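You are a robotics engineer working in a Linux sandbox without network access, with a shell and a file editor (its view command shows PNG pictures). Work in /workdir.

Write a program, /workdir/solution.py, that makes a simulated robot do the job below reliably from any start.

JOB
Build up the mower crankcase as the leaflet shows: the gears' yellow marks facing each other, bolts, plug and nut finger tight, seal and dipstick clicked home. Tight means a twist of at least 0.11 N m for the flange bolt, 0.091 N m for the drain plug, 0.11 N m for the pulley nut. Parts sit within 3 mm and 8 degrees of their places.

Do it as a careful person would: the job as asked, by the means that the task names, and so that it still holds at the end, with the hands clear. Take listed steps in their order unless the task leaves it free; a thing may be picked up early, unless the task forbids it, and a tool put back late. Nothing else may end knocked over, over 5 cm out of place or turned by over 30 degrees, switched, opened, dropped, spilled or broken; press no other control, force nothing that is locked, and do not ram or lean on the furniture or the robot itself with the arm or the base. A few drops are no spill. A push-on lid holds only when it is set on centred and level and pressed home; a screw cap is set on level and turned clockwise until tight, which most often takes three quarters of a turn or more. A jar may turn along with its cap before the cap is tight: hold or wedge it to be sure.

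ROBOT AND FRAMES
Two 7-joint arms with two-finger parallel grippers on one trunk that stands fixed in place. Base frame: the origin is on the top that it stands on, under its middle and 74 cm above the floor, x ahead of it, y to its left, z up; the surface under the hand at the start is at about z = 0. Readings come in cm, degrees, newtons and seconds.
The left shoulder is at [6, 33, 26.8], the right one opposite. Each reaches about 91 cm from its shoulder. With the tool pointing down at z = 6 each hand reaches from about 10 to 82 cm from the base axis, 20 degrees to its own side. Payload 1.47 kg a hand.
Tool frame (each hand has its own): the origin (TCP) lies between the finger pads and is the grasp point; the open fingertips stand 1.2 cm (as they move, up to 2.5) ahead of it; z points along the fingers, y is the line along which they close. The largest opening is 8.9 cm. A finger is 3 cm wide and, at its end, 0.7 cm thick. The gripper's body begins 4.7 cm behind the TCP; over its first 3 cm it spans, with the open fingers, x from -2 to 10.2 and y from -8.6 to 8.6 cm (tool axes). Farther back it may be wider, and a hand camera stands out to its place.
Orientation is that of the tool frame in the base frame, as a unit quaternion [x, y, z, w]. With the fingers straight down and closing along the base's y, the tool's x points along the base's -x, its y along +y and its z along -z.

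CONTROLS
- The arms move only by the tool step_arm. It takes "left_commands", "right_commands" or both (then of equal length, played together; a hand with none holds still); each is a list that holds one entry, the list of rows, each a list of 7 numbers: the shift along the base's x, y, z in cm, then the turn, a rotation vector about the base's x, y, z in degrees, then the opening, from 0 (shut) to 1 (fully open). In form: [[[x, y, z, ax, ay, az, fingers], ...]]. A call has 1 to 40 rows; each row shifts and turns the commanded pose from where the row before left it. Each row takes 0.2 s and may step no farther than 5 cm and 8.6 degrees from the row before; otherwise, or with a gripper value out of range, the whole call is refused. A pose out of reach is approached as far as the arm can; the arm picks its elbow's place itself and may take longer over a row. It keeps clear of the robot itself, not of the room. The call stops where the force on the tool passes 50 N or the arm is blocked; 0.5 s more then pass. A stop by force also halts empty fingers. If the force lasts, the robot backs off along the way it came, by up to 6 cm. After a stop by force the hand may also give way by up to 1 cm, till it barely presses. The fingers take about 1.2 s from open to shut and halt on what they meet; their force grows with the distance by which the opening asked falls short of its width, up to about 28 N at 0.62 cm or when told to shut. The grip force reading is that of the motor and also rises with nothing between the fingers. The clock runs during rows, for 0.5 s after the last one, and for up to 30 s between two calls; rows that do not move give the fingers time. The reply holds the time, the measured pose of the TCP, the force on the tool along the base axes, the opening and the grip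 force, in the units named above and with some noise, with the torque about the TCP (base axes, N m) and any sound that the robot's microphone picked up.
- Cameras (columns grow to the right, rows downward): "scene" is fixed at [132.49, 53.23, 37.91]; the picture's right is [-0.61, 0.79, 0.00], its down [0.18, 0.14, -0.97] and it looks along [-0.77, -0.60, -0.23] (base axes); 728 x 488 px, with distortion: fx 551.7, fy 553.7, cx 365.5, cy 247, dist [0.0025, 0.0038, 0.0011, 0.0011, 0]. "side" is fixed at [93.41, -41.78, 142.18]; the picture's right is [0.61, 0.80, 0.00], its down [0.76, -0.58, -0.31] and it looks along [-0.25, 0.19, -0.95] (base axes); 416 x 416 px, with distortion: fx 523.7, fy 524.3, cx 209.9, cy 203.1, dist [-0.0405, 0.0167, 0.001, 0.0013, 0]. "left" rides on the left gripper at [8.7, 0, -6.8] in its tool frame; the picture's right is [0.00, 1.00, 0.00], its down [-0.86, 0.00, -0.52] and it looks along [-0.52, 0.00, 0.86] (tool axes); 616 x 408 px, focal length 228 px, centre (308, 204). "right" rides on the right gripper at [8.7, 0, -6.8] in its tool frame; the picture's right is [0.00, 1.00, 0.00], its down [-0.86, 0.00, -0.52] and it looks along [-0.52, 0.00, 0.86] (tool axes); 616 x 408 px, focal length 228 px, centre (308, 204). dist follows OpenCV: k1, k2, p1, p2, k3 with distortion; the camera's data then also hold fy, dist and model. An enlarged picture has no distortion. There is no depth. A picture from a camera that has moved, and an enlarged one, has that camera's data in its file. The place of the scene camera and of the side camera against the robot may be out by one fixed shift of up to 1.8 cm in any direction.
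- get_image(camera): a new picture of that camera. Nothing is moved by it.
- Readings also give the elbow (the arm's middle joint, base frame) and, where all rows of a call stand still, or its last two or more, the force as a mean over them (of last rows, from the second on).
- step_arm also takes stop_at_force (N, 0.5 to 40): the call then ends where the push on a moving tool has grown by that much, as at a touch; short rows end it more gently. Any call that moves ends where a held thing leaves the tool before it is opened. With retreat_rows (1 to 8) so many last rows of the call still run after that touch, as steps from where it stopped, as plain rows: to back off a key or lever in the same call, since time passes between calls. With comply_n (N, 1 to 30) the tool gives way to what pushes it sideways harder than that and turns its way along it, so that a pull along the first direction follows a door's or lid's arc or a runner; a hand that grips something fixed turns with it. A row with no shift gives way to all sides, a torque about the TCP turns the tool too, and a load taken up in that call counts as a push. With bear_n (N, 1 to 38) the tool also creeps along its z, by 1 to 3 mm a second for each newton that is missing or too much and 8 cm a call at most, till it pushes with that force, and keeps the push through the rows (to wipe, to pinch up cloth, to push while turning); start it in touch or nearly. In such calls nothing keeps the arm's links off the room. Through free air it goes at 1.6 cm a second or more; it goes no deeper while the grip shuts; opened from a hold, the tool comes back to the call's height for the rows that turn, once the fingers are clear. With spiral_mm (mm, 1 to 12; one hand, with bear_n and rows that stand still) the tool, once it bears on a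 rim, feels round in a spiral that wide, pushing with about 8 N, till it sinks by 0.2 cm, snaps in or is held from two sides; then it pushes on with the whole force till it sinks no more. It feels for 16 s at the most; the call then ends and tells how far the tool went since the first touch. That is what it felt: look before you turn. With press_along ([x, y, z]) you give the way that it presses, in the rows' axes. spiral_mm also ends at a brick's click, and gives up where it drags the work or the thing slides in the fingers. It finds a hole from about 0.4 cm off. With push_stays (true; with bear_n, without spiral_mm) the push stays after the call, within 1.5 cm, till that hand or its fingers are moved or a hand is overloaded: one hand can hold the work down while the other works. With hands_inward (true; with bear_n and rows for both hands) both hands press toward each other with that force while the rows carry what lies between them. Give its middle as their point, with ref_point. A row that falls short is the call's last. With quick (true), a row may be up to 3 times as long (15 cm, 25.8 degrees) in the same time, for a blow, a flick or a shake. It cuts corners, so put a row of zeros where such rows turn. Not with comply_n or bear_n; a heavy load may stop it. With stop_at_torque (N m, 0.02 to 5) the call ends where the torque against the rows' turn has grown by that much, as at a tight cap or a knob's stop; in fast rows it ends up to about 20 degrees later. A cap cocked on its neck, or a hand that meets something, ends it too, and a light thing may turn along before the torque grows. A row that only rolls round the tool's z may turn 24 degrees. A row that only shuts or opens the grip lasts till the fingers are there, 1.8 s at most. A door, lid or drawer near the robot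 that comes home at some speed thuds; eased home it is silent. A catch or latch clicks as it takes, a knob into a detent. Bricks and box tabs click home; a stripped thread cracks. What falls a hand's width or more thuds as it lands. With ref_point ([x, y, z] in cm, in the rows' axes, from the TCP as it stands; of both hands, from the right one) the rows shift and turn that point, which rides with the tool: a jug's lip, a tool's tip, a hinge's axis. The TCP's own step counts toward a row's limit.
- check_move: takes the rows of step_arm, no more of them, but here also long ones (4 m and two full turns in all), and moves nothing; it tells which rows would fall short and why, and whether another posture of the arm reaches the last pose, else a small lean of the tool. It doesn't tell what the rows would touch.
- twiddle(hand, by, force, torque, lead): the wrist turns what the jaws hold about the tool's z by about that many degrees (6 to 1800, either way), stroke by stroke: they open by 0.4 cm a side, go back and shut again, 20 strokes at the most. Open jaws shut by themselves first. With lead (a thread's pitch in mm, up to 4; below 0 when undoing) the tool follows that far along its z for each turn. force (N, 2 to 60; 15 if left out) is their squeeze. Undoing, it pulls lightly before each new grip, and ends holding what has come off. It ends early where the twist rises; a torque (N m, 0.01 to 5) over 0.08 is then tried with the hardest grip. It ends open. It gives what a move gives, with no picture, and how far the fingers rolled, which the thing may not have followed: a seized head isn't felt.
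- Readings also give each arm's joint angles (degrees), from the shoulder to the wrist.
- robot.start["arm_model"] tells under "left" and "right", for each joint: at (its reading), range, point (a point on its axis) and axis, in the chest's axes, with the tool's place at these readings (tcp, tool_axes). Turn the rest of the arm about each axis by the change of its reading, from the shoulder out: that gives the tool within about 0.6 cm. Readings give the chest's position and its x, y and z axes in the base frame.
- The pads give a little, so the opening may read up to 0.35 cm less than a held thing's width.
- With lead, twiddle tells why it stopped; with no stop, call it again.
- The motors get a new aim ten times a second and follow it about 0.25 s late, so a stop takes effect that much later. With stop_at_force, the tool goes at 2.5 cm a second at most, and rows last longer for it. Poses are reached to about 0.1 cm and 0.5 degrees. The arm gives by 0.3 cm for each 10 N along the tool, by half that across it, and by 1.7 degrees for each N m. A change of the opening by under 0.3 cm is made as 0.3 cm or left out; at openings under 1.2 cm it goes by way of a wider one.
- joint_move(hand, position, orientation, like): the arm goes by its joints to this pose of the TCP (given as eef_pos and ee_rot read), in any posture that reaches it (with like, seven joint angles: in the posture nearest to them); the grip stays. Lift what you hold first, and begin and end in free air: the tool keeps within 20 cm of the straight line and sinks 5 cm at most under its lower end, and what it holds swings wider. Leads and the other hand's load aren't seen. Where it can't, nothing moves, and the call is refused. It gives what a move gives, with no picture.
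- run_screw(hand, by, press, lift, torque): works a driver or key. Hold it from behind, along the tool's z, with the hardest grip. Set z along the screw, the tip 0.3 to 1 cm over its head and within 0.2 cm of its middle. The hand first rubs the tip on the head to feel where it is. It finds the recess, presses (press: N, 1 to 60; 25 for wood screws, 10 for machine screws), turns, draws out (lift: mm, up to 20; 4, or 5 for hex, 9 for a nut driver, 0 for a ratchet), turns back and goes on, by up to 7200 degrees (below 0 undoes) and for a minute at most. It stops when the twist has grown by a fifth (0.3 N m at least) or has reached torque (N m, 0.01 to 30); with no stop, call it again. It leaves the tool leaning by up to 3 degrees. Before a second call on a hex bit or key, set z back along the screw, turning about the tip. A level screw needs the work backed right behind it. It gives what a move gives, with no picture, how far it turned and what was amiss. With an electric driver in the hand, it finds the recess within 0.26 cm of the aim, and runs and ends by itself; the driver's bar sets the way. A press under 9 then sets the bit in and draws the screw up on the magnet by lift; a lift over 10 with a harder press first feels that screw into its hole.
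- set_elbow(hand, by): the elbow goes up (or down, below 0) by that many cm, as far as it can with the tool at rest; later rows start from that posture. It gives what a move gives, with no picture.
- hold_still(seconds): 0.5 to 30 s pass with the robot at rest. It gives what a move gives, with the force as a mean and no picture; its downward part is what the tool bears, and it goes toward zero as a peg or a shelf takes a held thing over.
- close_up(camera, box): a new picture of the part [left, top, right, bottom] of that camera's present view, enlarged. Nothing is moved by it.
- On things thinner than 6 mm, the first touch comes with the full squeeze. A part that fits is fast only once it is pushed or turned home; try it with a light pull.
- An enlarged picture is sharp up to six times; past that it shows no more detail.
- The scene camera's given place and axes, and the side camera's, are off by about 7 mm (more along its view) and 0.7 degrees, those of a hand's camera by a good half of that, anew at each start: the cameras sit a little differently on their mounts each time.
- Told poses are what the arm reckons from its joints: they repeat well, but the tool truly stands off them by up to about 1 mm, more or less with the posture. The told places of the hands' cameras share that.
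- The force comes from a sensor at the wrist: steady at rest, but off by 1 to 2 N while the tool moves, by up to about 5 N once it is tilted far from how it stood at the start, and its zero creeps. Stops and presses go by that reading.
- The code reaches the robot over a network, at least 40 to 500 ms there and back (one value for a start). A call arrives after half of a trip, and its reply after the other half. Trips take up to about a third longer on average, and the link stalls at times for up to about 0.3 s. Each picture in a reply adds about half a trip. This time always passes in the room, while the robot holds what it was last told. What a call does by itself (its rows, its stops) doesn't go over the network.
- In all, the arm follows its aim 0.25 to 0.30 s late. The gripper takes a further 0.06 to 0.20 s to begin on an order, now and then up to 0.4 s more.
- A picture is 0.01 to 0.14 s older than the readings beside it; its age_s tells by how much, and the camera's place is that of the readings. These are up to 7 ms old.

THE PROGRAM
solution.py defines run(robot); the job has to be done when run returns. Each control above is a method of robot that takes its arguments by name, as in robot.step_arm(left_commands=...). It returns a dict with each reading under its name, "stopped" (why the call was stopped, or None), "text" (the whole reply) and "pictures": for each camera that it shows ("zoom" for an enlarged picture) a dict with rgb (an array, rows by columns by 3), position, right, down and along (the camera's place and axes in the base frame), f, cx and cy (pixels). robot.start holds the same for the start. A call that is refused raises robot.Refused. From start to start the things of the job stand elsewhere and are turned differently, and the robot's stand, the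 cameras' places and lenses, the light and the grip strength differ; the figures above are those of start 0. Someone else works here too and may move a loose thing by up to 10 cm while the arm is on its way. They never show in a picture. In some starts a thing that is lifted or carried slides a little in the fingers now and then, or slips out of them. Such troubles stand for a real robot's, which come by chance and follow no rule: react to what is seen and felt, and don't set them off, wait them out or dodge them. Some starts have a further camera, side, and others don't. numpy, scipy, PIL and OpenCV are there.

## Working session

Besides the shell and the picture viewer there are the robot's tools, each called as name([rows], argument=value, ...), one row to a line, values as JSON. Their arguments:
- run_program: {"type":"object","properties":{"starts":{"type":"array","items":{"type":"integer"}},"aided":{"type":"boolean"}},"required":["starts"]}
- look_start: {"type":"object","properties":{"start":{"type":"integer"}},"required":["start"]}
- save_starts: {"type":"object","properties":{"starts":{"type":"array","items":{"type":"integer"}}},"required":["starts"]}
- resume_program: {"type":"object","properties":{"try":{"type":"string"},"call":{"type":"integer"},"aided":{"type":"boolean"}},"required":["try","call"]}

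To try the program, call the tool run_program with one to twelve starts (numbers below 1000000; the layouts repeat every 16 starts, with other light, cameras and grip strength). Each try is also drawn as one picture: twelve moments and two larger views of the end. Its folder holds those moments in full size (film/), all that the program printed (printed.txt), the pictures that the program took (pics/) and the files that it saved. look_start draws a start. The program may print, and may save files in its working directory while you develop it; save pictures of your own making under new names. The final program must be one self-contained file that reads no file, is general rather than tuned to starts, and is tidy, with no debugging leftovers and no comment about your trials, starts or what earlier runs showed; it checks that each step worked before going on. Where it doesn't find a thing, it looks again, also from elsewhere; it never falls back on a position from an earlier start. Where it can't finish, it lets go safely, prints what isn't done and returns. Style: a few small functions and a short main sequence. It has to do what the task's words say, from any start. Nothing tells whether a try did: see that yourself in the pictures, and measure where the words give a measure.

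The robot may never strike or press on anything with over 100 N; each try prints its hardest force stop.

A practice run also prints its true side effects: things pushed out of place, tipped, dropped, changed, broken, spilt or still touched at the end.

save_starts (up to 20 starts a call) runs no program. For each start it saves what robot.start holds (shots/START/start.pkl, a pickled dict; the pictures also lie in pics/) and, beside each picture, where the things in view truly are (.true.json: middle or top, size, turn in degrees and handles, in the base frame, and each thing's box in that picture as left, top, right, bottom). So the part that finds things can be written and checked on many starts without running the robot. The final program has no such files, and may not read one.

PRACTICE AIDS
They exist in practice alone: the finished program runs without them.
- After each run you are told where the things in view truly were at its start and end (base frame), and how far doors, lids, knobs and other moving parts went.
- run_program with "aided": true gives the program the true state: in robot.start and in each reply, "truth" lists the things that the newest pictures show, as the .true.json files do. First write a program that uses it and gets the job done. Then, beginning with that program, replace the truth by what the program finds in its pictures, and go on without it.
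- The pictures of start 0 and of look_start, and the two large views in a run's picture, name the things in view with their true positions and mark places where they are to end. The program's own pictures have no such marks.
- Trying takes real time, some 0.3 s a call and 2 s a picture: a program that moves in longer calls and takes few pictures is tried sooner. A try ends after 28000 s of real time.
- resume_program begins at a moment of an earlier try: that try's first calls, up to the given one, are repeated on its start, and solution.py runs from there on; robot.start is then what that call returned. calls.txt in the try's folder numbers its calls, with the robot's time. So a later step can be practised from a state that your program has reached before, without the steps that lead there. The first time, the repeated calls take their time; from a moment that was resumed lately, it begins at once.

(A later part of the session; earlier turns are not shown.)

```bash
cd /workdir; cp -r src /tmp/src_023; for s in 34 37 44 47; do echo "=== $s"; grep -n "^STEP\|^FAIL\|GAVE\|SHOVE \|LAY DOWN\|FALLEN\|REGRIP\|PRESS \|EXAMINE\|^END\|REFUSED" runs/023_start$s/out.txt | cut -c1-170 | awk '{print}' | head -150; done > /tmp/o.txt; wc /tmp/o.txt; sed -n '/=== 34/,/=== 37/p' /tmp/o.txt
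```

```text
  364  3590 22795 /tmp/o.txt
=== 34
81:STEP 0 crank gear call 59 t 85.2
156: EXAMINE crank gear (array([  -0.03,    0.01,    0.02,    0.7 , -114.03,    0.5 ]), 0.66, 'misfit', 0.11, True)
157:STEP 1 camshaft call 103 t 180.4
233: EXAMINE camshaft (array([   0.01,    0.03,   -0.03,    0.2 , -105.04,   -0.56]), 0.77, 'misfit', 0.13, True)
234:STEP 2 governor gear call 146 t 241.5
309: EXAMINE governor gear (array([ 0.04, -0.04,  0.02,  0.46, 75.7 ,  0.15]), 0.8, 'misfit', 0.2, True)
310:STEP 3 governor spool call 186 t 295.3
375: EXAMINE governor spool (array([ 0.04, -0.02,  0.05,  0.24, 47.16,  0.04]), 0.78, 'misfit', 0.21, True)
376:STEP 4 thrust washer call 224 t 343.7
480: EXAMINE thrust washer (array([  0.01,  -0.06,  -0.07,   2.17, 120.95,  -0.04]), 0.58, 'misfit', 0.31, True)
481:STEP 5 bearing call 281 t 429.5
564: EXAMINE bearing (array([-0.07, -0.06,  3.12,  1.24, 61.67,  0.06]), 0.68, 'misfit', 12.49, True)
565: PRESS (40,)
601: EXAMINE bearing (array([ -0.02,  -0.03,   0.01,   0.38, 159.6 ,   0.06]), 0.64, 'misfit', 0.12, True)
602:STEP 6 dowel call 341 t 520.9
748: EXAMINE dowel (array([-0.01, -0.07, -0.02,  0.84, 58.84, -0.11]), 0.8, 'misfit', 0.18, True)
749:STEP 7 dowel call 414 t 637.1
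796: LAY DOWN dowel
932: EXAMINE dowel (array([ -0.01,   0.03,   0.24,   5.01, -42.49,   0.76]), 0.74, 'misfit', 0.92, True)
933: REGRIP
989: EXAMINE dowel (array([ -0.01,   0.03,   0.14,   5.14, -67.76,   0.43]), 0.71, 'misfit', 0.64, True)
990:STEP 8 gasket call 527 t 842.8
1020:FAIL the fingers missed the gasket; trying again
1090: EXAMINE gasket (array([   0.04,   -0.05,   -0.04,    0.17, -107.35,   -0.27]), 0.79, 'misfit', 0.21, True)
1091:STEP 9 cover call 592 t 951.5
1156: EXAMINE cover (array([ -0.01,   0.04,   0.01,   0.32, -64.7 ,  -0.04]), 0.83, 'misfit', 0.29, True)
1157:STEP 10 bolt call 630 t 1018.5
1187: LAY DOWN bolt
1259:  REFUSED joint_move it found no way there; nothing moved [44.45 -8.45 21.16] [ 20.9   6.6  19.6 122.7  54.5  35.  107.3] {'position': [58.52, -7.87, 21.09], 'orient
1305: EXAMINE bolt (array([ 0.  ,  0.01,  0.02,  0.59, 62.87, 27.66]), 0.72, 'misfit', 0.11, False)
1306: REGRIP
1335: EXAMINE bolt (array([  -0.03,   -0.02,    0.08,    0.28, -142.02,   21.09]), 0.74, 'misfit', 0.33, True)
1336:STEP 11 bolt call 727 t 1300.0
1454: EXAMINE bolt (array([  0.03,   0.01,   0.03,   0.13, 119.35,   4.74]), 0.73, 'misfit', 0.12, True)
1455:STEP 12 bolt call 793 t 1520.7
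1535:FAIL the bolt slipped out of the fingers; trying again
1542: FALLEN bolt None
1705: EXAMINE bolt (array([  0.03,  -0.02,   0.11,   0.2 , -33.55,  44.74]), 0.71, 'misfit', 0.42, True)
1706:STEP 13 bolt call 945 t 1879.8
1748: LAY DOWN bolt
1858: EXAMINE bolt (array([  -0.03,   -0.05,    0.04,    0.33, -128.83,   16.49]), 0.74, 'misfit', 0.24, True)
1859:STEP 14 seal call 1034 t 2140.2
1963: EXAMINE seal (array([ -0.06,  -0.  ,   0.76,  14.06, -51.12,   2.45]), 0.67, 'misfit', 2.97, False)
1964: PRESS (40, 40)
2026: EXAMINE seal (array([-0.05, -0.05,  0.06,  0.71, -1.8 ,  0.  ]), 0.67, 'misfit', 0.23, True)
2027:STEP 15 dipstick call 1087 t 2214.9
2141: EXAMINE dipstick (array([ -0.03,   0.  ,   0.14,   0.71, -64.3 ,  -0.02]), 0.64, 'misfit', 0.57, False)
2142: PRESS (40, 40)
2179: EXAMINE dipstick (array([ -0.09,   0.01,   0.11,   0.89, -53.71,   0.01]), 0.67, 'misfit', 0.45, False)
2180: PRESS (40, 40, 55)
2220: EXAMINE dipstick (array([-0.06, -0.07,  0.03,  0.72, 33.91, -0.02]), 0.69, 'misfit', 0.19, True)
2221:STEP 16 drain plug call 1182 t 2363.2
2290: EXAMINE drain plug (array([  -0.03,   -0.03,    0.06,    0.67, -159.38,   62.02]), 0.8, 'misfit', 0.22, True)
2291:STEP 17 pulley call 1221 t 2498.8
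2366: EXAMINE pulley (array([ 0.01, -0.01, -0.03,  1.46, 96.02,  0.19]), 0.82, 'misfit', 0.33, True)
2367:STEP 18 pulley washer call 1264 t 2560.3
2435: EXAMINE pulley washer (array([  0.03,  -0.04,  -0.05,   1.07, 165.15,  -0.02]), 0.79, 'misfit', 0.2, True)
2436:STEP 19 nut call 1302 t 2623.2
2466: LAY DOWN nut
2543: EXAMINE nut (array([   0.  ,   -0.04,    0.05,    1.  , -159.95,   30.12]), 0.74, 'misfit', 0.21, True)
2548:END t 2870.2 wall 9609.120553731918 cpu 233.243351559
=== 37
```

```bash
cd /workdir && cat dev/log.py; cat dev/views.py
```

```text
import sys,re
# usage: log.py RUN [step ...] [-v]  condensed log
args=[a for a in sys.argv[1:] if not a.startswith('-')]; v='-v' in sys.argv
L=open(f'/workdir/runs/{args[0]}/out.txt').read().split('\n'); step=prev=None
for l in L:
    if l.startswith('STEP'): step=l.split()[1]
    if args[1:] and step not in args[1:]: continue
    if step is None and not l.startswith(('FAIL','Trace')): continue
    if l.startswith(('  view','    ','  File','During','Traceback')) and not (l.startswith('     off') and '-o' in sys.argv) or not l: continue
    if l.startswith('  #') and ('travel' in l or 'inspect' in l) and 'stopped' not in l and '-t' not in sys.argv: continue
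    l=re.sub(r'stops so far: \d+, the hardest at \d+ N','',l).replace('(the readings are from after the stop); the commanded pose is now the measured one','')
    if not v and l.startswith('  #') and not re.search('stop|click|sound|thud|crack|spiral|bear|twiddle',l.replace("'stop_at_force'",'')): continue
    if l.startswith('  fit') and '-f' not in sys.argv: continue
    if l.startswith('  fit') and l.split(' s=')[0]==prev and '-ff' not in sys.argv: continue
    prev=l.split(' s=')[0]
    l=l.replace('np.float64','').replace('array','').replace("the force on the tool changed by as much as was asked; the commanded pose now lies on the row's line, as far along as the tool got",'TOUCH').replace("'press_along': [0, 0, -1]",'').replace(' hand)',')').replace('stopped in row','row')
    l=re.sub(r'\s+',' ',l).replace('[ ','[').replace(' ]',']').replace('step_arm','').replace("{'stop_at_force': 6}",'')
    l=re.sub(r'(\w+)(<\w+)(<\w+)*',r'\1\2',l)
    print(l[:int(next((a[2:] for a in sys.argv if a.startswith('-w')),260))])
import sys; sys.path.insert(0,'/workdir/dev')
from lib import *
# views.py cols width RUN:n,n,.. ...  (n with trailing '-' = no overlay)
PARTS={p.name:p.shape for p in KIT}; PARTS['case']=CASE
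cols,w=int(sys.argv[1]),int(sys.argv[2]); ims=[]; labels=[]
for a in sys.argv[3:]:
    run,ns=a.split(':'); R=records(run)
    for n in ns.split(','):
        k=int(n.rstrip('-')); v=toview([r for r in R if r['kind']=='view' and r['number']==k][0])
        F=[r for r in R if r['kind']=='fit' and k in r['views']]
        items=[] if n.endswith('-') or not F else [(lambda f:(PARTS[f['name']],f['pose']))(max(F,key=lambda f:f['score']))]
        ims.append(fitbox(draw(v,items,2 if w>700 else 1),w,w)); labels.append(f'{run.split("start")[1]}:{k} {v.who.split("<")[0]}')
montage(ims,cols,'/tmp/m.png',labels=labels)
```

```bash
cd /workdir && sed -n '/=== 37/,$p' /tmp/o.txt | sed 's/array(//; s/  */ /g' | grep -v "EXAMINE.*misfit', 0\.[0-4][0-9]*, True" | cut -c1-140; for s in 34 37 44 47; do grep "^END" runs/023_start$s/out.txt; done
```

```text
=== 37
80:STEP 0 crank gear call 58 t 79.3
154:STEP 1 camshaft call 99 t 164.8
228:STEP 2 governor gear call 140 t 219.5
301:STEP 3 governor spool call 179 t 268.4
367:STEP 4 thrust washer call 217 t 312.1
443:STEP 5 bearing call 256 t 358.1
518: EXAMINE bearing ([ 0.04, 0.01, 3.35, 6.08, 63.26, -0.05]), 0.67, 'misfit', 13.37, True)
519: PRESS (40,)
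556: EXAMINE bearing ([ 0.06, 0.03, 0.78, 0.37, 33.93, -0.14]), 0.66, 'misfit', 3.13, True)
557: PRESS (40,)
594: EXAMINE bearing ([ 0.08, 0.03, 0.52, 0.67, 61.15, 0.02]), 0.65, 'misfit', 2.07, True)
595: PRESS (40, 55)
634: EXAMINE bearing ([ 0.11, 0.03, 0.29, 0.49, 115.65, -0.07]), 0.64, 'misfit', 1.15, True)
635: PRESS (40, 55)
674: EXAMINE bearing ([ 0.13, 0.03, 0.3 , 0.58, 84.09, -0.02]), 0.64, 'misfit', 1.19, True)
675: PRESS (40, 55)
714: EXAMINE bearing ([ 0.12, 0.04, 0.27, 0.56, 74.85, 0. ]), 0.65, 'misfit', 1.08, True)
715: PRESS (40, 55)
754: EXAMINE bearing ([ 0.1 , 0.05, 0.21, 0.78, 64.73, -0.03]), 0.64, 'misfit', 0.84, True)
755:STEP 6 dowel call 395 t 575.0
878:STEP 7 dowel call 453 t 666.8
988: EXAMINE dowel ([ 0.04, 0.03, 0.22, 2.88, 23.24, -0.03]), 0.77, 'misfit', 0.87, True)
989: REGRIP
1045: EXAMINE dowel ([0.02, 0.04, 0.3 , 4.57, 9.16, 0.5 ]), 0.77, 'misfit', 1.17, True)
1046: REGRIP
1108: EXAMINE dowel ([ 0.01, -0.02, 0.24, 6.49, 12.05, -0.44]), 0.78, 'misfit', 0.94, True)
1109:STEP 8 gasket call 539 t 808.1
1180: EXAMINE gasket ([ 0.15, 0.07, 0.69, 6.29, 178. , -0.24]), 0.73, 'misfit', 5.76, True)
1181: PRESS (15,)
1223: EXAMINE gasket ([ 0.16, 0.03, -0.09, 0.63, -2.82, -0.19]), 0.76, 'misfit', 0.58, True)
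1224:STEP 9 cover call 608 t 920.7
1296: EXAMINE cover ([ 0.12, -0.02, 0.05, 0.8 , -7.2 , -0.16]), 0.79, 'misfit', 0.74, True)
1297: PRESS (15,)
1322: EXAMINE cover ([ 0.15, 0.04, 0.09, 0.59, -9.21, -0.15]), 0.79, 'misfit', 0.56, True)
1323:STEP 10 bolt call 664 t 997.3
1365: SHOVE bolt [ 59.97 0.88 1.32 77.84 -29.79 29.24] tool [ 64.96 -0.71 3.63 180. -90. 90. ] by [-3.35 0. ]
1400: LAY DOWN bolt
1512:STEP 11 bolt call 776 t 1284.2
1529: SHOVE bolt [ 59.27 9.35 1.37 78.43 -66.5 21.16] tool [ 60.26 4.43 3.92 165. -143.62 -0.95] by [0. 1.35]
1651:STEP 12 bolt call 857 t 1533.5
1684: LAY DOWN bolt
1790:STEP 13 bolt call 934 t 1769.2
1809: SHOVE bolt [ 59.33 10.39 1.37 78.38 -68.73 18.96] tool [ 59.76 5.35 4.02 150. -140.18 11.72] by [-0.35 1.3 ]
1830:FAIL the fingers have no room at the bolt; trying again
1842:FAIL the fingers have no room at the bolt; trying again
1852: FALLEN bolt None
1971:FAIL the fingers have no room at the bolt; trying again
1983:FAIL the fingers have no room at the bolt; trying again
1995:FAIL the fingers have no room at the bolt; trying again
2005: FALLEN bolt None
2102:FAIL the fingers have no room at the bolt; trying again
2113:FAIL the fingers have no room at the bolt; trying again
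2124: SHOVE bolt [ 59.38 10.64 1.35 78.25 -71.43 -12.1 ] tool [ 60.34 5.29 3.89 150. -139.39 -71.93] by [-0.35 1.3 ]
2144:FAIL the fingers have no room at the bolt; trying again
2154: FALLEN bolt None
2223:FAIL the fingers have no room at the bolt; trying again
2234:FAIL the fingers have no room at the bolt; trying again
2245:FAIL the fingers have no room at the bolt; trying again
2255: FALLEN bolt None
2367: SHOVE bolt [ 59.37 10.8 1.43 78.32 -71.37 -12.12] tool [ 57.93 12.4 4.09 150. -138.86 11.6 ] by [ 0.35 -1.3 ]
2386:FAIL the fingers have no room at the bolt; trying again
2398:FAIL the fingers have no room at the bolt; trying again
2410:FAIL the fingers have no room at the bolt; trying again
2411:GAVE UP the bolt could not be built in
2413:STEP 14 seal call 1363 t 2386.8
2438:FAIL the seal slipped out of the fingers; trying again
2445: FALLEN seal None
2585: EXAMINE seal ([ 0.11, 0.01, 0.16, 1. , 48.7 , -0.12]), 0.68, 'misfit', 0.62, False)
2586: PRESS (40, 40)
2651: EXAMINE seal ([ 0.11, 0.06, 0.19, 1.08, -35.55, 0.21]), 0.7, 'misfit', 0.78, False)
2652: PRESS (40, 40, 55)
2722:STEP 15 dipstick call 1484 t 2555.2
2763: LAY DOWN dipstick
2824:FAIL the dipstick slipped out of the fingers; trying again
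2831: FALLEN dipstick None
2976: EXAMINE dipstick ([ 0.05, -0.08, 0.07, 1.47, 58.07, -0.04]), 0.7, 'misfit', 0.32, False)
2977: PRESS (40, 40)
3014: EXAMINE dipstick ([ 0.03, -0.06, 0.12, 1.27, 28.97, -0.07]), 0.7, 'misfit', 0.46, False)
3015: PRESS (40, 40, 55)
3056:STEP 16 drain plug call 1671 t 2811.3
3160: EXAMINE drain plug ([ 0.16, 0.01, 0.07, 1.67, 82.87, 17.79]), 0.76, 'misfit', 0.57, True)
3161:STEP 17 pulley call 1732 t 2969.3
3234: EXAMINE pulley ([ 0.06, -0. , -0.02, 2.72, 76.28, -0.13]), 0.79, 'misfit', 0.61, True)
3235:STEP 18 pulley washer call 1772 t 3020.3
3308:STEP 19 nut call 1812 t 3068.1
3411:END t 3282.2 wall 7945.8002343177795 cpu 357.994042481
=== 44
81:STEP 0 crank gear call 59 t 93.9
156:STEP 1 camshaft call 101 t 193.3
235: EXAMINE camshaft ([ -0.09, 0.04, 0.03, 0.11, -178.7 , 6.85]), 0.8, 'misfit', 0.86, True)
236: PRESS (15,)
263: EXAMINE camshaft ([ -0.06, 0.04, 0.06, 0.1 , 173.39, 6.84]), 0.8, 'misfit', 0.85, True)
264: PRESS (30,)
291: EXAMINE camshaft ([ -0.08, 0.03, 0.06, 0.02, -135.63, 6.86]), 0.8, 'misfit', 0.86, True)
292:STEP 2 governor gear call 173 t 327.3
379:FAIL the governor gear lies badly in the fingers; trying again
381: LAY DOWN governor gear
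464:FAIL the governor gear lies badly in the fingers; trying again
466: LAY DOWN governor gear
483: FALLEN governor gear None
569:FAIL the governor gear lies badly in the fingers; trying again
571: LAY DOWN governor gear
653:FAIL the governor gear lies badly in the fingers; trying again
655: LAY DOWN governor gear
738:FAIL the governor gear lies badly in the fingers; trying again
740: LAY DOWN governor gear
757: FALLEN governor gear [ 0.14 -0.22 8.58]
843:FAIL the governor gear lies badly in the fingers; trying again
845: LAY DOWN governor gear
903:FAIL the governor gear lies badly in the fingers; trying again
905: LAY DOWN governor gear
988:FAIL the governor gear lies badly in the fingers; trying again
990: LAY DOWN governor gear
1007: FALLEN governor gear [ 0.16 -0.15 8.58]
1093:FAIL the governor gear lies badly in the fingers; trying again
1095: LAY DOWN governor gear
1153:FAIL the governor gear lies badly in the fingers; trying again
1155: LAY DOWN governor gear
1213:FAIL the governor gear lies badly in the fingers; trying again
1215: LAY DOWN governor gear
1232: FALLEN governor gear [ 0.25 -0.03 8.58]
1337:STEP 3 governor spool call 837 t 1662.6
1412:STEP 4 thrust washer call 882 t 1733.4
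1505:STEP 5 bearing call 933 t 1818.4
1588: EXAMINE bearing ([-0.01, 0. , 3.19, 6.14, 58.64, -0.34]), 0.67, 'misfit', 12.74, True)
1589: PRESS (40,)
1626:STEP 6 dowel call 993 t 1919.4
1751:STEP 7 dowel call 1051 t 2035.6
1853: EXAMINE dowel ([-0.03, 0.01, 0.14, 1.53, 62.33, 0.14]), 0.8, 'misfit', 0.56, True)
1854:STEP 8 gasket call 1094 t 2112.1
1927:STEP 9 cover call 1138 t 2192.7
2002:STEP 10 bolt call 1182 t 2270.0
2039: LAY DOWN bolt
2159:STEP 11 bolt call 1272 t 2556.3
2241: REFUSED joint_move it found no way there; nothing moved [49.65 23.38 21.19] [ 50.8 31.6 -5. 87.7 47.5 39.9 134.9] {'position': [40.57,
2291: EXAMINE bolt ([ 0.01, 0. , 0.13, 0.2 , 127.31, 9.82]), 0.72, 'misfit', 0.53, True)
2292:STEP 12 bolt call 1347 t 2809.3
2323: LAY DOWN bolt
2433: EXAMINE bolt ([ 0. , 0.04, 0.14, 0.39, 36.97, 42.69]), 0.74, 'misfit', 0.55, True)
2434:STEP 13 bolt call 1427 t 3075.0
2602: FALLEN bolt None
2777: FALLEN bolt None
2949: FALLEN bolt [ 6.31 3.74 11.28]
2950:FAIL the bolt is nowhere to be seen; trying again
3102: FALLEN bolt None
3276: FALLEN bolt None
3446: FALLEN bolt None
3447:FAIL the bolt is nowhere to be seen; trying again
3453: FALLEN bolt None
3660: FALLEN bolt None
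3839: FALLEN bolt None
3997: FALLEN bolt None
3998:FAIL the bolt is nowhere to be seen; trying again
4142: LAY DOWN bolt
4260:STEP 14 seal call 2679 t 5270.8
4324:FAIL the seal lies badly in the fingers; trying again
4326: LAY DOWN seal
4435: EXAMINE seal ([ -0.08, 0.02, 0.49, 2.03, -48.54, 0.21]), 0.69, 'misfit', 1.96, False)
4436: PRESS (40, 40)
4498:STEP 15 dipstick call 2775 t 5437.1
4608: EXAMINE dipstick ([ -0.09, 0.01, 0.13, 0.68, -98.98, 0.01]), 0.66, 'misfit', 0.53, False)
4609: PRESS (40, 40)
4646: EXAMINE dipstick ([ -0.08, 0.05, 0.14, 0.48, -94.04, -0.03]), 0.66, 'misfit', 0.57, False)
4647: PRESS (40, 40, 55)
4688:STEP 16 drain plug call 2867 t 5593.8
4719: LAY DOWN drain plug
4832:STEP 17 pulley call 2951 t 5808.2
4921:STEP 18 pulley washer call 3001 t 5896.3
4988:STEP 19 nut call 3037 t 5950.4
5018: LAY DOWN nut
5104:END t 6209.6 wall 13613.322805643082 cpu 583.931000202
=== 47
80:STEP 0 crank gear call 58 t 80.7
154:STEP 1 camshaft call 99 t 165.3
187:FAIL the camshaft slipped out of the fingers; trying again
194: FALLEN camshaft [ 4.72 0.26 16.48]
253:FAIL the fingers have no room at the camshaft; trying again
261: FALLEN camshaft [ 4.74 0.27 16.48]
337:FAIL the fingers have no room at the camshaft; trying again
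348:FAIL the fingers have no room at the camshaft; trying again
359:FAIL the fingers have no room at the camshaft; trying again
366: FALLEN camshaft [ 4.85 1.28 16.48]
468: FALLEN camshaft [ 4.68 0.1 16.48]
496:FAIL the fingers have no room at the camshaft; trying again
507:FAIL the fingers have no room at the camshaft; trying again
518:FAIL the fingers have no room at the camshaft; trying again
525: FALLEN camshaft [ 4.96 0.21 16.48]
592:FAIL the fingers have no room at the camshaft; trying again
603:FAIL the fingers have no room at the camshaft; trying again
614:FAIL the fingers have no room at the camshaft; trying again
621: FALLEN camshaft [ 4.79 0.32 16.48]
723: FALLEN camshaft [ 4.81 0.29 16.48]
751:FAIL the fingers have no room at the camshaft; trying again
762:FAIL the fingers have no room at the camshaft; trying again
773:FAIL the fingers have no room at the camshaft; trying again
774:GAVE UP the camshaft could not be built in
776:STEP 2 governor gear call 522 t 946.5
850:STEP 3 governor spool call 561 t 1012.9
916:STEP 4 thrust washer call 599 t 1062.2
991:STEP 5 bearing call 637 t 1111.8
1064: EXAMINE bearing ([ 0.03, 0.04, 3.54, 0.14, -155.72, -0.08]), 0.71, 'misfit', 14.15, True)
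1065: PRESS (40,)
1102:STEP 6 dowel call 689 t 1187.5
1203:STEP 7 dowel call 731 t 1263.5
1268: REFUSED joint_move it found no way there; nothing moved [ 44.53 -23.49 22.24] [ 48.5 23.8 3.4 99.2 47.8 31.6 105.4] {'position': [58.5
1343:STEP 8 gasket call 797 t 1367.5
1410:STEP 9 cover call 837 t 1429.4
1483:STEP 10 bolt call 880 t 1489.0
1528: LAY DOWN bolt
1555:FAIL the fingers met something on the way to the bolt; trying again
1651:STEP 11 bolt call 978 t 1771.4
1697: LAY DOWN bolt
1771: REFUSED joint_move it found no way there; nothing moved [ 54.52 -23.75 18.24] [42. 41.3 2.6 77. 42.3 40.7 79.7] {'position': [44.4, -1
1816:STEP 12 bolt call 1073 t 2045.7
1843:FAIL the fingers met something on the way to the bolt; trying again
1946:STEP 13 bolt call 1144 t 2284.5
1962: SHOVE bolt [ 64.08 -7.7 1.4 78.01 116.08 -167.16] tool [ 66.18 -8.29 3.68 180. -150. 30. ] by [-0.67 1.17]
1981:FAIL the fingers have no room at the bolt; trying again
1993:FAIL the fingers have no room at the bolt; trying again
2001: FALLEN bolt [ 5.42 1.44 11.28]
2097:FAIL the fingers have no room at the bolt; trying again
2108:FAIL the fingers have no room at the bolt; trying again
2119:FAIL the fingers have no room at the bolt; trying again
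2127: FALLEN bolt [ 4.28 0.95 16.48]
2235:FAIL the fingers have no room at the bolt; trying again
2246:FAIL the fingers have no room at the bolt; trying again
2257:FAIL the fingers have no room at the bolt; trying again
2265: FALLEN bolt None
2344:FAIL the fingers have no room at the bolt; trying again
2355:FAIL the fingers have no room at the bolt; trying again
2366:FAIL the fingers have no room at the bolt; trying again
2374: FALLEN bolt None
2461:FAIL the fingers have no room at the bolt; trying again
2472:FAIL the fingers have no room at the bolt; trying again
2483:FAIL the fingers have no room at the bolt; trying again
2484:GAVE UP the bolt could not be built in
2486:STEP 14 seal call 1509 t 2908.4
2601: EXAMINE seal ([ 0.06, 0.01, 0.19, 0.81, -6.16, -0.07]), 0.72, 'misfit', 0.77, False)
2602: PRESS (40, 40)
2665:STEP 15 dipstick call 1570 t 2994.3
2737: REFUSED joint_move it found no way there; nothing moved [ 44.46 -22.8 22.46] [ 45.1 22.6 6.1 101.6 57.1 31.5 95.5] {'position': [52.47
2782: EXAMINE dipstick ([ 0.01, -0.02, 0.15, 0.45, -15.43, -0.05]), 0.69, 'misfit', 0.61, False)
2783: PRESS (40, 40)
2820: EXAMINE dipstick ([-0.05, -0.04, 0.13, 1.03, 7.44, -0.06]), 0.69, 'misfit', 0.5, False)
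2821: PRESS (40, 40, 55)
2861: EXAMINE dipstick ([ -0.09, 0.03, 0.14, 1.36, -20.65, -0.05]), 0.68, 'misfit', 0.55, True)
2862:STEP 16 drain plug call 1666 t 3138.1
2891:FAIL the drain plug slipped out of the fingers; trying again
2901: FALLEN drain plug None
3028: EXAMINE drain plug ([ 0.03, -0.02, 0.26, 0.16, 55.15, 28.97]), 0.76, 'misfit', 1.05, False)
3029: REGRIP
3053:STEP 17 pulley call 1783 t 3392.6
3135:STEP 18 pulley washer call 1829 t 3459.1
3211:STEP 19 nut call 1871 t 3516.2
3305:END t 3735.9 wall 8411.327597618103 cpu 660.340600624
END t 2870.2 wall 9609.120553731918 cpu 233.243351559
END t 3282.2 wall 7945.8002343177795 cpu 357.994042481
END t 6209.6 wall 13613.322805643082 cpu 583.931000202
END t 3735.9 wall 8411.327597618103 cpu 660.340600624
```

```bash
cd /workdir && sed -n '292,382p' runs/023_start44/out.txt | grep -v "travel\|  view\|     off" | cut -c1-200; sed -n '1233,1337p' runs/023_start44/out.txt | grep -v "travel\|  view\|     off" | cut -c1-200 | tail -32
```

```text
STEP 2 governor gear call 173 t 327.3
  #174 t=330 l step_arm[1]  grip<overview<memorise<install p=[49.51 13.55 19.67] f=[0.  0.2 0.3] g=1.99 j=[24.  3.  1. -6.] w=475 
 inspect governor gear [62.   -6.51  1.35  3.56 95.49 -0.04] -> ('governor gear', array([62.01, -6.5 ,  1.01,  0.  , 82.36, 22.35]), np.float64(0.69))
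 pick governor gear right tool [ 62.01  -6.5    3.65 180.   -97.64  22.35] in part [  0.     0.     2.65 180.   180.    -0.  ] width 3.90 opening 5.30 cost 0.00 j [25. 42.  0. 89.  0. 49.  3.]
  #186 t=350 r step_arm[1]  grip<pick<pick<fetch p=[61.99 -6.51 11.  ] f=[-0.2 -0.3  0.1] g=5.28 j=[25. 36.  0. 25.] w=494 
  fit governor gear v43 confirm s=0.70 d=[-0.02 -0.02 -0.03 -0.16 -0.39  0.22] -> [ 61.99  -6.52   0.98   0.42 157.97  22.58]
  #190 t=356 r step_arm[9] {'stop_at_force': 6} feel<reach_for<pick p=[61.96 -6.51  3.6 ] f=[-0.2 -0.1  0.1] g=5.28 j=[25. 42.  1.  3.] w=499 
  #191 t=358 r step_arm[1]  grip<close_on<pick<pick p=[61.96 -6.51  3.62] f=[-0.2 -0.2  0.3] g=3.92 j=[25. 42.  1.  3.] w=504 
  #192 t=361 r step_arm[7]  go<go<pick p=[61.94 -6.47  7.73] f=[-0.2 -0.2 -0.1] g=3.92 j=[24. 38.  1.  3.] w=508 
  fit governor gear v44 measure s=0.71 d=[-0.05 -0.04  0.06  0.3  -0.21  0.08] -> [  61.91   -6.46    5.03    0.09 -154.75   22.49]
  fit governor gear v44 measure s=0.71 d=[-0.06 -0.04  0.07  0.31 -0.25  0.09] -> [  61.9    -6.46    5.02    0.05 -136.13   22.49]
  detour [[12.4, -16.5, 5.6], [0.0, -13.0, 13.8], [-0.0, -5.4, 11.8]]
  fit governor gear v45 measure s=0.74 d=[ 0.02  0.   -0.02 -0.08 -0.21  0.04] -> [ 49.53   4.49  11.17   0.23 -63.53 -90.07]
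  fit governor gear v45 measure s=0.74 d=[ 0.02  0.   -0.02 -0.08 -0.19  0.05] -> [ 49.53   4.49  11.17   0.22 -62.71 -90.08]
  fit case v46 sight s=0.76 d=[-0.02  0.03  0.02  0.    0.    0.02] -> [49.53  9.99  0.02  0.    0.   -0.06]
  #202 t=374 r step_arm[2] {'stop_at_force': 6} feel<line_up<deliver p=[49.52  4.49 13.53] f=[-0.3 -0.1  0. ] g=3.92 j=[ 40.  25.   1. 131.] w=526 
  #203 t=375 r step_arm[2] {'stop_at_force': 6} feel<line_up<deliver p=[49.47  4.59 13.18] f=[ 0.   0.  -0.2] g=3.92 j=[ 40.  26.   1. 132.] w=528 
 LOWER from [ 49.51   4.57  10.5    0.47 130.13 -90.07] to 7.6
  #204 t=379 r step_arm[17] {'stop_at_force': 5} feel<sink<lower p=[49.49  4.62 11.17] f=[-0.2 -0.1  0. ] g=3.92 j=[ 40.  27.   1. 131.] w=535 stopped in row 14 (right hand): the force on the tool cha
  #205 t=389 r step_arm[3] {'bear_n': 8, 'spiral_mm': 3, 'press_along': [0, 0, -1]} lower<lower<deliver<install p=[49.52  4.6  11.03] f=[-0.2 -0.4  0.2] g=3.92 j=[ 40.  27.   1. 131.] w=575 the right 
  #206 t=391 r step_arm[6] {'stop_at_force': 6} feel<sink<lower p=[49.52  4.6  11.03] f=[0.  0.1 0.5] g=3.92 j=[ 40.  27.   1. 131.] w=582 stopped in row 4 (right hand): the force on the tool changed 
  #207 t=401 r step_arm[3] {'bear_n': 8, 'spiral_mm': 3, 'press_along': [0, 0, -1]} lower<lower<deliver<install p=[49.5   4.55 10.99] f=[ 0.4  0.  -0.1] g=3.92 j=[ 40.  26.   1. 130.] w=617 the right 
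  #208 t=403 r step_arm[7] {'stop_at_force': 12} feel<sink<lower p=[49.51  4.55 11.  ] f=[-0.1 -0.3  0.7] g=3.92 j=[ 40.  26.   1. 130.] w=624 stopped in row 5 (right hand): the force on the tool chan
  fit governor gear v47 measure s=0.73 d=[-0.01  0.01 -0.09 -0.64 -2.22  0.16] -> [ 49.55   4.65   8.41   4.04 -88.46 -90.22]
  fit governor gear v47 measure s=0.73 d=[-0.01  0.01 -0.09 -0.67 -2.22  0.15] -> [ 49.55   4.64   8.41   4.05 -88.03 -90.21]
 LOWERED False [ 49.55   4.65   8.41   4.04 -88.46 -90.22]
  #210 t=406 r step_arm[7]  go<go<rise p=[49.45  4.53 14.35] f=[-0.3 -0.4 -0.2] g=3.92 j=[ 40.  24.   1. 130.] w=633 
  fit governor gear v48 measure s=0.75 d=[ 0.01 -0.   -0.01  0.08  0.52 -0.06] -> [ 49.49   4.62  11.76   3.52 -89.58 -90.17]
  fit governor gear v48 measure s=0.75 d=[ 0.01 -0.   -0.01  0.09  0.53 -0.06] -> [ 49.49   4.62  11.76   3.51 -89.64 -90.17]
  fit governor gear v49 measure s=0.73 d=[-0.01  0.    0.01 -0.03  0.03  0.01] -> [  49.49    4.51   11.1     0.25 -138.86  -90.02]
  fit governor gear v49 measure s=0.73 d=[-0.01  0.    0.01 -0.04  0.02  0.  ] -> [  49.49    4.51   11.09    0.25 -136.64  -90.02]
  fit case v50 sight s=0.74 d=[-0.02 -0.   -0.02  0.    0.    0.04] -> [49.53  9.97 -0.02  0.    0.   -0.04]
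  #217 t=413 r step_arm[2] {'stop_at_force': 6} feel<line_up<deliver p=[49.56  4.57 13.53] f=[-0.3 -0.2  0. ] g=3.92 j=[ 41.  26.   0. 132.] w=645 
  #218 t=414 r step_arm[2] {'stop_at_force': 6} feel<line_up<deliver p=[49.46  4.6  13.07] f=[-0.3 -0.1 -0.1] g=3.92 j=[ 41.  26.   1. 132.] w=647 
 LOWER from [ 49.5    4.55  10.48   0.46 -62.26 -90.03] to 7.6
  #219 t=418 r step_arm[17] {'stop_at_force': 5} feel<sink<lower p=[49.53  4.63 11.1 ] f=[-0.5 -0.4  0.7] g=3.92 j=[ 41.  28.   0. 132.] w=655 stopped in row 14 (right hand): the force on the tool cha
  #220 t=426 r step_arm[3] {'bear_n': 8, 'spiral_mm': 3, 'press_along': [0, 0, -1]} lower<lower<deliver<install p=[49.49  4.67 10.99] f=[ 0.4 -0.5  0.5] g=3.92 j=[ 41.  28.   0. 132.] w=685 the right 
  #221 t=427 r step_arm[6] {'stop_at_force': 6} feel<sink<lower p=[49.49  4.67 10.99] f=[ 0.2 -0.3  0.5] g=3.92 j=[ 41.  28.   0. 132.] w=691 stopped in row 3 (right hand): the force on the tool chang
  #222 t=445 r step_arm[3] {'bear_n': 8, 'spiral_mm': 3, 'press_along': [0, 0, -1]} lower<lower<deliver<install p=[49.48  4.67 10.9 ] f=[9.5 0.5 6.5] g=3.95 j=[ 42.  28.  -0. 133.] w=764 the right too
  #223 t=446 r step_arm[7] {'stop_at_force': 12} feel<sink<lower p=[49.47  4.67 10.89] f=[ 0.1 -0.5  0.7] g=3.95 j=[ 42.  27.  -0. 134.] w=771 stopped in row 5 (right hand): the force on the tool chan
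  fit governor gear v51 measure s=0.73 d=[-0.02  0.   -0.11 -0.37 -3.22  0.12] -> [ 49.53   4.66   8.41   3.97 -92.49 -91.73]
  fit governor gear v51 measure s=0.73 d=[-0.01  0.01 -0.12 -0.4  -3.22  0.11] -> [ 49.53   4.65   8.41   3.97 -92.01 -91.71]
 LOWERED False [ 49.53   4.66   8.41   3.97 -92.49 -91.73]
  #225 t=449 r step_arm[7]  go<go<rise p=[49.46  4.66 14.29] f=[-0.3 -0.1 -0.1] g=3.95 j=[ 42.  25.  -0. 133.] w=780 
  fit governor gear v52 measure s=0.74 d=[ 0.02 -0.01 -0.02  0.16  0.38 -0.01] -> [ 49.52   4.63  11.82   3.6  -95.11 -91.71]
  fit governor gear v52 measure s=0.74 d=[ 0.02 -0.01 -0.02  0.17  0.39 -0.01] -> [ 49.52   4.63  11.83   3.59 -95.28 -91.71]
FAIL the governor gear lies badly in the fingers; trying again
  #227 t=452 r step_arm[6]  recover<install p=[49.43  4.64 18.25] f=[-0.3 -0.1 -0.1] g=3.95 j=[ 42.  22.  -0. 133.] w=784 
 LAY DOWN governor gear
  #808 t=1616 r step_arm[1]  grip<pick<pick<fetch p=[ 52.07 -19.55  10.55] f=[-0.5  0.4  0.5] g=5.42 j=[14. 12.  2. 17.] w=2603 
  fit governor gear v187 confirm s=0.70 d=[-0.01 -0.03 -0.03 -0.06 -0.34  0.19] -> [ 52.05 -19.54   0.96   0.34 170.29  22.36]
  #812 t=1623 r step_arm[10] {'stop_at_force': 6} feel<reach_for<pick p=[ 52.02 -19.51   3.54] f=[-0.5  0.2  0.5] g=5.42 j=[16. 20.  0. -6.] w=2607 
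  #813 t=1624 r step_arm[1]  grip<close_on<pick<pick p=[ 52.02 -19.51   3.56] f=[-0.4  0.3  0.7] g=3.92 j=[16. 20.  0. -6.] w=2610 
  #814 t=1627 r step_arm[7]  go<go<pick p=[ 51.95 -19.55   7.58] f=[-0.3  0.3  0.2] g=3.92 j=[16. 15.  0. -6.] w=2613 
  fit governor gear v188 measure s=0.72 d=[-0.07 -0.06  0.04 -0.03 -0.45  0.05] -> [ 51.89 -19.56   4.94   0.26  73.97  22.31]
  fit governor gear v188 measure s=0.72 d=[-0.08 -0.06  0.04 -0.02 -0.51  0.05] -> [ 51.89 -19.56   4.94   0.3   65.77  22.31]
  fit governor gear v189 measure s=0.73 d=[ 0.02 -0.   -0.02  0.01 -0.06  0.12] -> [ 49.55   4.44  11.12   0.12  16.75 -90.  ]
  fit governor gear v189 measure s=0.73 d=[ 0.03 -0.   -0.02  0.02 -0.04  0.13] -> [ 49.55   4.44  11.13   0.12  27.61 -90.  ]
  fit case v190 sight s=0.75 d=[ 0.    0.   -0.03  0.    0.   -0.01] -> [49.56  9.97 -0.03  0.    0.   -0.1 ]
  #822 t=1638 r step_arm[2] {'stop_at_force': 6} feel<line_up<deliver p=[49.56  4.49 13.52] f=[-0.5  0.3  0.2] g=3.92 j=[ 40.  25.   1. 132.] w=2626 
  #823 t=1639 r step_arm[2] {'stop_at_force': 6} feel<line_up<deliver p=[49.49  4.58 13.12] f=[-0.5  0.5  0.2] g=3.92 j=[ 40.  26.   1. 131.] w=2627 
 LOWER from [ 49.51   4.61  10.5    0.06 -57.72 -89.92] to 7.6
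  #824 t=1643 r step_arm[17] {'stop_at_force': 5} feel<sink<lower p=[49.53  4.59 10.16] f=[-0.4  0.5  2.4] g=3.92 j=[ 40.  28.   1. 131.] w=2636 
  fit governor gear v191 measure s=0.64 d=[ 0.03 -0.   -0.03 -0.06 -0.08 -0.09] -> [ 49.55   4.59   7.57   0.16 -55.21 -89.91]
  fit governor gear v191 measure s=0.64 d=[ 0.03 -0.   -0.03 -0.07 -0.06 -0.1 ] -> [ 49.55   4.58   7.57   0.15 -44.86 -89.9 ]
 LOWERED True [ 49.55   4.59   7.57   0.16 -55.21 -89.91]
  #826 t=1645 r step_arm[1]  grip<release<leave<deliver p=[49.48  4.54 10.13] f=[-0.4  0.4  0.6] g=4.65 j=[ 40.  28.   1. 131.] w=2641 
  #827 t=1647 r step_arm[3]  go<go<rise p=[49.48  4.53 14.11] f=[-0.3  0.5  0.3] g=4.65 j=[ 40.  25.   1. 131.] w=2642 
  fit governor gear v192 examine s=0.78 d=[-0.03  0.03 -0.03  0.25 -0.46 -0.77] -> [  49.49    4.55    7.57    0.52 -151.74   -0.86]
  fit governor gear v192 examine s=0.78 d=[-0.02  0.03 -0.32  0.25 -0.47 -0.77] -> [  49.49    4.55    7.58    0.54 -152.31   -0.85]
  fit governor gear v192 examine s=0.78 d=[-0.02  0.03 -0.62  0.25 -0.48 -0.76] -> [  49.49    4.55    7.58    0.54 -153.08   -0.85]
  fit governor gear v192 examine s=0.53 d=[-0.08 -0.01 -0.41 -1.81  1.09 -0.62] -> [49.43  4.51  8.09  2.11 58.68 -0.73]
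  fit governor gear v192 examine s=0.50 d=[-0.1   0.03 -0.44  0.44  1.18 -0.56] -> [ 49.42   4.55   8.36   1.26 -20.54  -0.65]
  fit governor gear v192 examine s=0.49 d=[-0.09  0.03 -0.72  0.42  0.8  -0.61] -> [ 49.42   4.55   8.38   0.9  -28.29  -0.7 ]
  fit governor gear v192 examine s=0.31 d=[-0.06  0.02 -0.35  1.02 -2.54 -0.83] -> [  49.46    4.54    9.05    2.74 -158.52   -0.95]
  fit governor gear v192 examine s=0.25 d=[ 0.06 -0.03  0.04  0.16  0.17  3.89] -> [ 49.58   4.49   9.74   0.23 -40.33   3.8 ]
  fit governor gear v192 examine s=0.26 d=[ 0.05  0.03 -0.23  0.18  0.59  3.92] -> [ 49.56   4.55   9.77   0.62 -14.58   3.83]
  fit governor gear v192 examine s=0.22 d=[ 0.01 -0.02  0.14  0.35  0.87  2.52] -> [ 49.53   4.5   10.44   0.94 -20.81   2.43]
  fit governor gear v192 examine s=0.21 d=[ 0.04  0.01 -0.14 -1.52 -0.58  2.89] -> [ 49.55   4.53  10.46   1.63 112.47   2.81]
 EXAMINE governor gear (array([  -0.03,    0.03,   -0.03,    0.52, -151.65,   -0.77]), 0.78, 'misfit', 0.14, True)
STEP 3 governor spool call 837 t 1662.6
```

```bash
cd /workdir && python3 dev/log.py 023_start44 1 -f -v -w200 | head -40; python3 dev/log.py 023_start47 1 -f -v -w200 | head -32
```

```text
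STEP 1 camshaft call 101 t 193.3
 #102 t=196 r [1] grip<overview p=[49.6 8.1 17.51] f=[0.1 -0.1 -0.1] g=1.96 j=[40. 28. 4. -76.] w=254 
 inspect camshaft [59.05 -15.01 1.18 0.44 -73.17 -0.1] -> ('camshaft', ([59. , -15.06, 1.28, 0. , 149.76, -0.14]), (0.78))
 pick camshaft right tool [59. -15.06 7.98 180. -30.24 44.86] in part [0. 0. 6.7 180. -135. 45.] width 1.40 opening 2.80 cost 0.00 j [19. 27. 0. 106. 0. 47. -26.]
 #114 t=218 r [1] grip<pick p=[59.07 -15.04 15.91] f=[-0.1 -0.2 -0.1] g=2.76 j=[21. 21. -3. 18.] w=282 
 fit camshaft v29 confirm s=0.77 d=[0.02 -0. -0.03 0.04 -0.25 0.01] -> [59.02 -15.06 1.25 0.25 -171.32 -0.13]
 #118 t=225 r [9]  feel<reach_for p=[58.87 -15. 7.98] f=[0.1 -0.1 -0.2] g=2.76 j=[18. 27. 1. -26.] w=289 
 #119 t=226 r [1] grip<close_on p=[58.88 -15.01 8.01] f=[0.2 -0.2 0.1] g=1.4 j=[18. 27. 1. -26.] w=292 
 #120 t=229 r [7] go<go p=[58.92 -15.02 12.01] f=[0. -0.2 -1.] g=1.4 j=[18. 23. 2. -26.] w=296 
 fit camshaft v30 measure s=0.73 d=[-0. -0.1 -0.04 -0.38 0.04 -0.08] -> [58.98 -15. 5.29 0.59 160.33 -0.05]
 detour [[9.5, -25.0, 8.2], [-9.0, -13.0, 13.1], [-9.0, 3.5, 13.1], [0.0, 3.6, 11.1]]
 fit camshaft v31 measure s=0.71 d=[-0.02 0.01 -0.01 -0.18 -0.33 -0.11] -> [49.61 13.53 8.12 0.27 80.91 0.17]
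 fit case v32 sight s=0.83 d=[-0.04 0.02 0.01 0. 0. -0.04] -> [49.51 9.99 0.01 0. 0. -0.12]
 #131 t=246 r [3]  feel<line_up p=[49.46 13.44 14.13] f=[0.1 -0.1 -0.9] g=1.4 j=[46. 37. 1. 2.] w=317 
 #132 t=247 r [2]  feel<line_up p=[49.47 13.54 13.68] f=[0.1 -0.2 -1.2] g=1.4 j=[46. 37. 1. 2.] w=318 
 LOWER from [49.48 13.61 6.97 0.09 -156.35 -0.3] to 4.95
 #133 t=250 r [12] {'stop_at_force': 5} feel<sink p=[49.51 13.5 12.44] f=[-0.1 -0.4 -1.1] g=1.4 j=[46. 38. 1. 2.] w=322 row 9 (right): TOUCH
 #134 t=268 r [3] {'bear_n': 8, 'spiral_mm': 3, } lower<lower p=[49.45 13.48 11.59] f=[0.3 -3. 8.3] g=1.4 j=[45. 38. 2. 3.] w=391 the right tool went since the first touch: [-0.09, -0.03, -0.09]
 #135 t=269 r [2]  feel<sink p=[49.46 13.48 11.59] f=[-0.9 -3. 11.] g=1.4 j=[45. 38. 2. 2.] w=395 
 fit camshaft v33 measure s=0.70 d=[-0.1 0. -0.09 -0.05 -0.7 4.45] -> [49.46 13.51 4.97 0.15 103.79 -4.64]
 LOWERED True [49.46 13.51 4.97 0.15 103.79 -4.64]
 #137 t=272 r [1] grip<release p=[49.45 13.47 11.58] f=[-0.2 -0.1 -0.1] g=2.06 j=[45. 38. 2. 2.] w=403 
 #138 t=273 r [3] go<go p=[49.17 13.46 14.67] f=[-0.3 0. -0.1] g=2.13 j=[45. 36. 2. 2.] w=404 
 fit camshaft v34 examine s=0.80 d=[-0.09 0.04 0.03 0.01 -0.11 -4.4] -> [49.44 13.56 4.98 0.11 -178.79 -4.49]
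 EXAMINE camshaft (([-0.09, 0.04, 0.03, 0.11, -178.7 , 6.85]), 0.8, 'misfit', 0.86, True)
 PRESS (15,)
 #148 t=290 l [1] grip<press p=[49.54 13.53 19.62] f=[-0.4 -0.2 0.2] g=0.0 j=[27. 3. -3. 24.] w=419 
 #151 t=295 l [3]  feel<press p=[49.59 13.49 13.7] f=[-0.6 -0.2 0.6] g=0.0 j=[25. 8. -1. -6.] w=423 
 #152 t=297 l [7] {'stop_at_force': 15} push<press p=[49.49 13.52 13.37] f=[-2. 0.2 7.3] g=0.0 j=[25. 8. -1. -6.] w=428 
 #153 t=298 l [3] go<go p=[49.5 13.57 13.76] f=[-0.3 -0.2 0.3] g=0.0 j=[25. 8. -1. -6.] w=432 
 #154 t=300 l [3] go<go p=[49.51 13.55 17.78] f=[0. -0.3 0.1] g=0.0 j=[25. 4. -1. -6.] w=434 
 PRESSED True
 fit camshaft v36 examine s=0.80 d=[-0.06 0.04 0.06 -0.01 -0.1 -4.41] -> [49.47 13.56 5.01 0.1 173.3 -4.5]
 EXAMINE camshaft (([-0.06, 0.04, 0.06, 0.1 , 173.39, 6.84]), 0.8, 'misfit', 0.85, True)
 PRESS (30,)
 #161 t=311 l [1] grip<press p=[49.54 13.52 19.62] f=[-0.2 -0.2 0.2] g=0.0 j=[25. 3. -1. -6.] w=446 
 #164 t=314 l [3]  feel<press p=[49.46 13.56 13.67] f=[-0.1 -0.1 0.6] g=0.0 j=[24. 8. -0. -6.] w=449 
 #165 t=317 l [10] {'stop_at_force': 30} push<press p=[49.48 13.52 13.35] f=[-3.5 1.5 14.] g=0.0 j=[24. 8. -0. -6.] w=457 
 #166 t=319 l [4] go<go p=[49.6 13.5 13.74] f=[-0.2 0. 0.3] g=0.0 j=[24. 8. -0. -6.] w=462 
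 #167 t=321 l [3] go<go p=[49.59 13.49 17.75] f=[-0.6 -0.2 0.2] g=0.0 j=[24. 5. -0. -6.] w=463 
STEP 1 camshaft call 99 t 165.3
 #100 t=168 r [1] grip<overview p=[47.39 -12.89 17.2] f=[-0.1 -0.1 -0.1] g=1.95 j=[22. -7. 4. -5.] w=232 
 inspect camshaft [58.99 -34.96 1.2 0.38 -43.09 -0.01] -> ('camshaft', ([59.02, -34.98, 1.28, 0. , -97.46, 0.01]), (0.79))
 pick camshaft right tool [59.02 -34.98 7.98 180. 82.54 45.01] in part [0. 0. 6.7 180. -135. 45.] width 1.40 opening 2.80 cost 0.00 j [-2. 22. 0. 113. 0. 44. -47.]
 #111 t=184 r [1] grip<pick p=[59. -35. 15.9] f=[0. -0.1 -0.1] g=2.76 j=[-1. 16. -2. -2.] w=250 
 fit camshaft v29 confirm s=0.78 d=[-0.02 -0.02 -0.04 -0.15 0.03 -0.01] -> [59. -35. 1.24 0.16 77.85 -0.01]
 #115 t=189 r [9]  feel<reach_for p=[59.05 -34.98 8.] f=[-0.1 -0.1 -0.1] g=2.76 j=[-3. 22. 1. -47.] w=256 
 #116 t=190 r [1] grip<close_on p=[59.04 -35. 7.98] f=[-0.2 0. -0.1] g=1.4 j=[-3. 22. 1. -47.] w=259 
 #117 t=193 r [7] go<go p=[59.05 -34.99 11.98] f=[-0.2 -0.2 -1.1] g=1.4 j=[-3. 19. 1. -47.] w=264 
 fit camshaft v30 measure s=0.72 d=[0. 0.01 -0.02 0.09 0.16 0.] -> [59.01 -35. 5.26 0.03 -121.63 0.1]
 detour [[9.5, -25.0, 8.2], [9.0, 3.5, 13.1], [0.0, 3.5, 11.1]]
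 #120 t=196 r joint_move swing<travel p=[58.53 -6.48 16.88] stopped SLIP the camshaft slipped out of the fingers True
FAIL the camshaft slipped out of the fingers; trying again
 #121 t=198 r [6] recover<install p=[58.53 -6.56 20.83] f=[-0.2 0.1 -0.1] g=0.0 j=[26. 24. 1. -18.] w=271 
 #122 t=199 r [1] grip<overview p=[58.53 -6.56 20.82] f=[-0.3 0. 0.1] g=2.0 j=[26. 24. 1. -18.] w=272 
 FALLEN camshaft [4.72 0.26 16.48]
 SURVEY camshaft[5,0] cover[-10,34] gasket[-8,-27] pulley[6,25] seal[4,40] governor[-2,-40] pulley w[5,33] governor[12,-17] thrust w[5,-17] dipstick[0,18] camshaft[9,3] bearing[3,-37] drain pl[19,35] 
 inspect camshaft [60.27 -8.03 1.24 37.23 158.95 -2.01] -> ('camshaft', ([59.9 , -8.55, 1.12, 35.85, 144.17, -1.07]), (0.35))
 inspect bolt? [62.84 -5.23 0. 0. 0. 0.] -> ('bolt', ([64.08, -7.75, 1.32, 78.19, 115.78, -167.83]), (0.51))
FAIL the fingers have no room at the camshaft; trying again
 #167 t=290 r [6] recover<install p=[62.86 -5.25 15.23] f=[-0.1 -0.1 0.1] g=2.0 j=[26. 36. 1. 86.] w=393 
 #168 t=291 r [1] grip<overview p=[62.87 -5.24 15.22] f=[-0.3 -0.3 0.2] g=2.0 j=[26. 36. 1. 86.] w=394 
 FALLEN camshaft [4.74 0.27 16.48]
 SURVEY camshaft[5,0] camshaft[5,0] cover[-10,34] gasket[-8,-27] pulley[6,25] pulley w[5,33] seal[4,40] governor[13,-16] thrust w[5,-17] governor[-2,-40] drain pl[19,35] dipstick[0,18] bearing[3,-37] 
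 inspect camshaft [54.22 -9.75 16.48 0. 0. 0.] -> None
 inspect camshaft [54.24 -9.74 16.48 0. 0. 0.] -> None
 inspect camshaft [59.43 -8.7 0.53 30.74 140.57 0.55] -> ('camshaft', ([59.07, -8.13, 1.22, 23.32, 140.16, -4.26]), (0.42))
 inspect bolt? [62.75 -5.08 0. 0. 0. 0.] -> ('bolt', ([64.09, -7.77, 1.42, 77.77, 115.65, -168.67]), (0.5))
FAIL the fingers have no room at the camshaft; trying again
 #225 t=400 r [6] recover<install p=[62.73 -5.05 15.18] f=[0. -0.1 0.3] g=2.0 j=[23. 36. 5. 88.] w=525 
 inspect camshaft [59.07 -8.13 1.22 23.32 140.16 -4.26] -> ('camshaft', ([59.07, -8.14, 1.26, 23.32, 140.18, -4.17]), (0.46))
FAIL the fingers have no room at the camshaft; trying againException ignored on flushing sys.stdout:
BrokenPipeError: [Errno 32] Broken pipe
```

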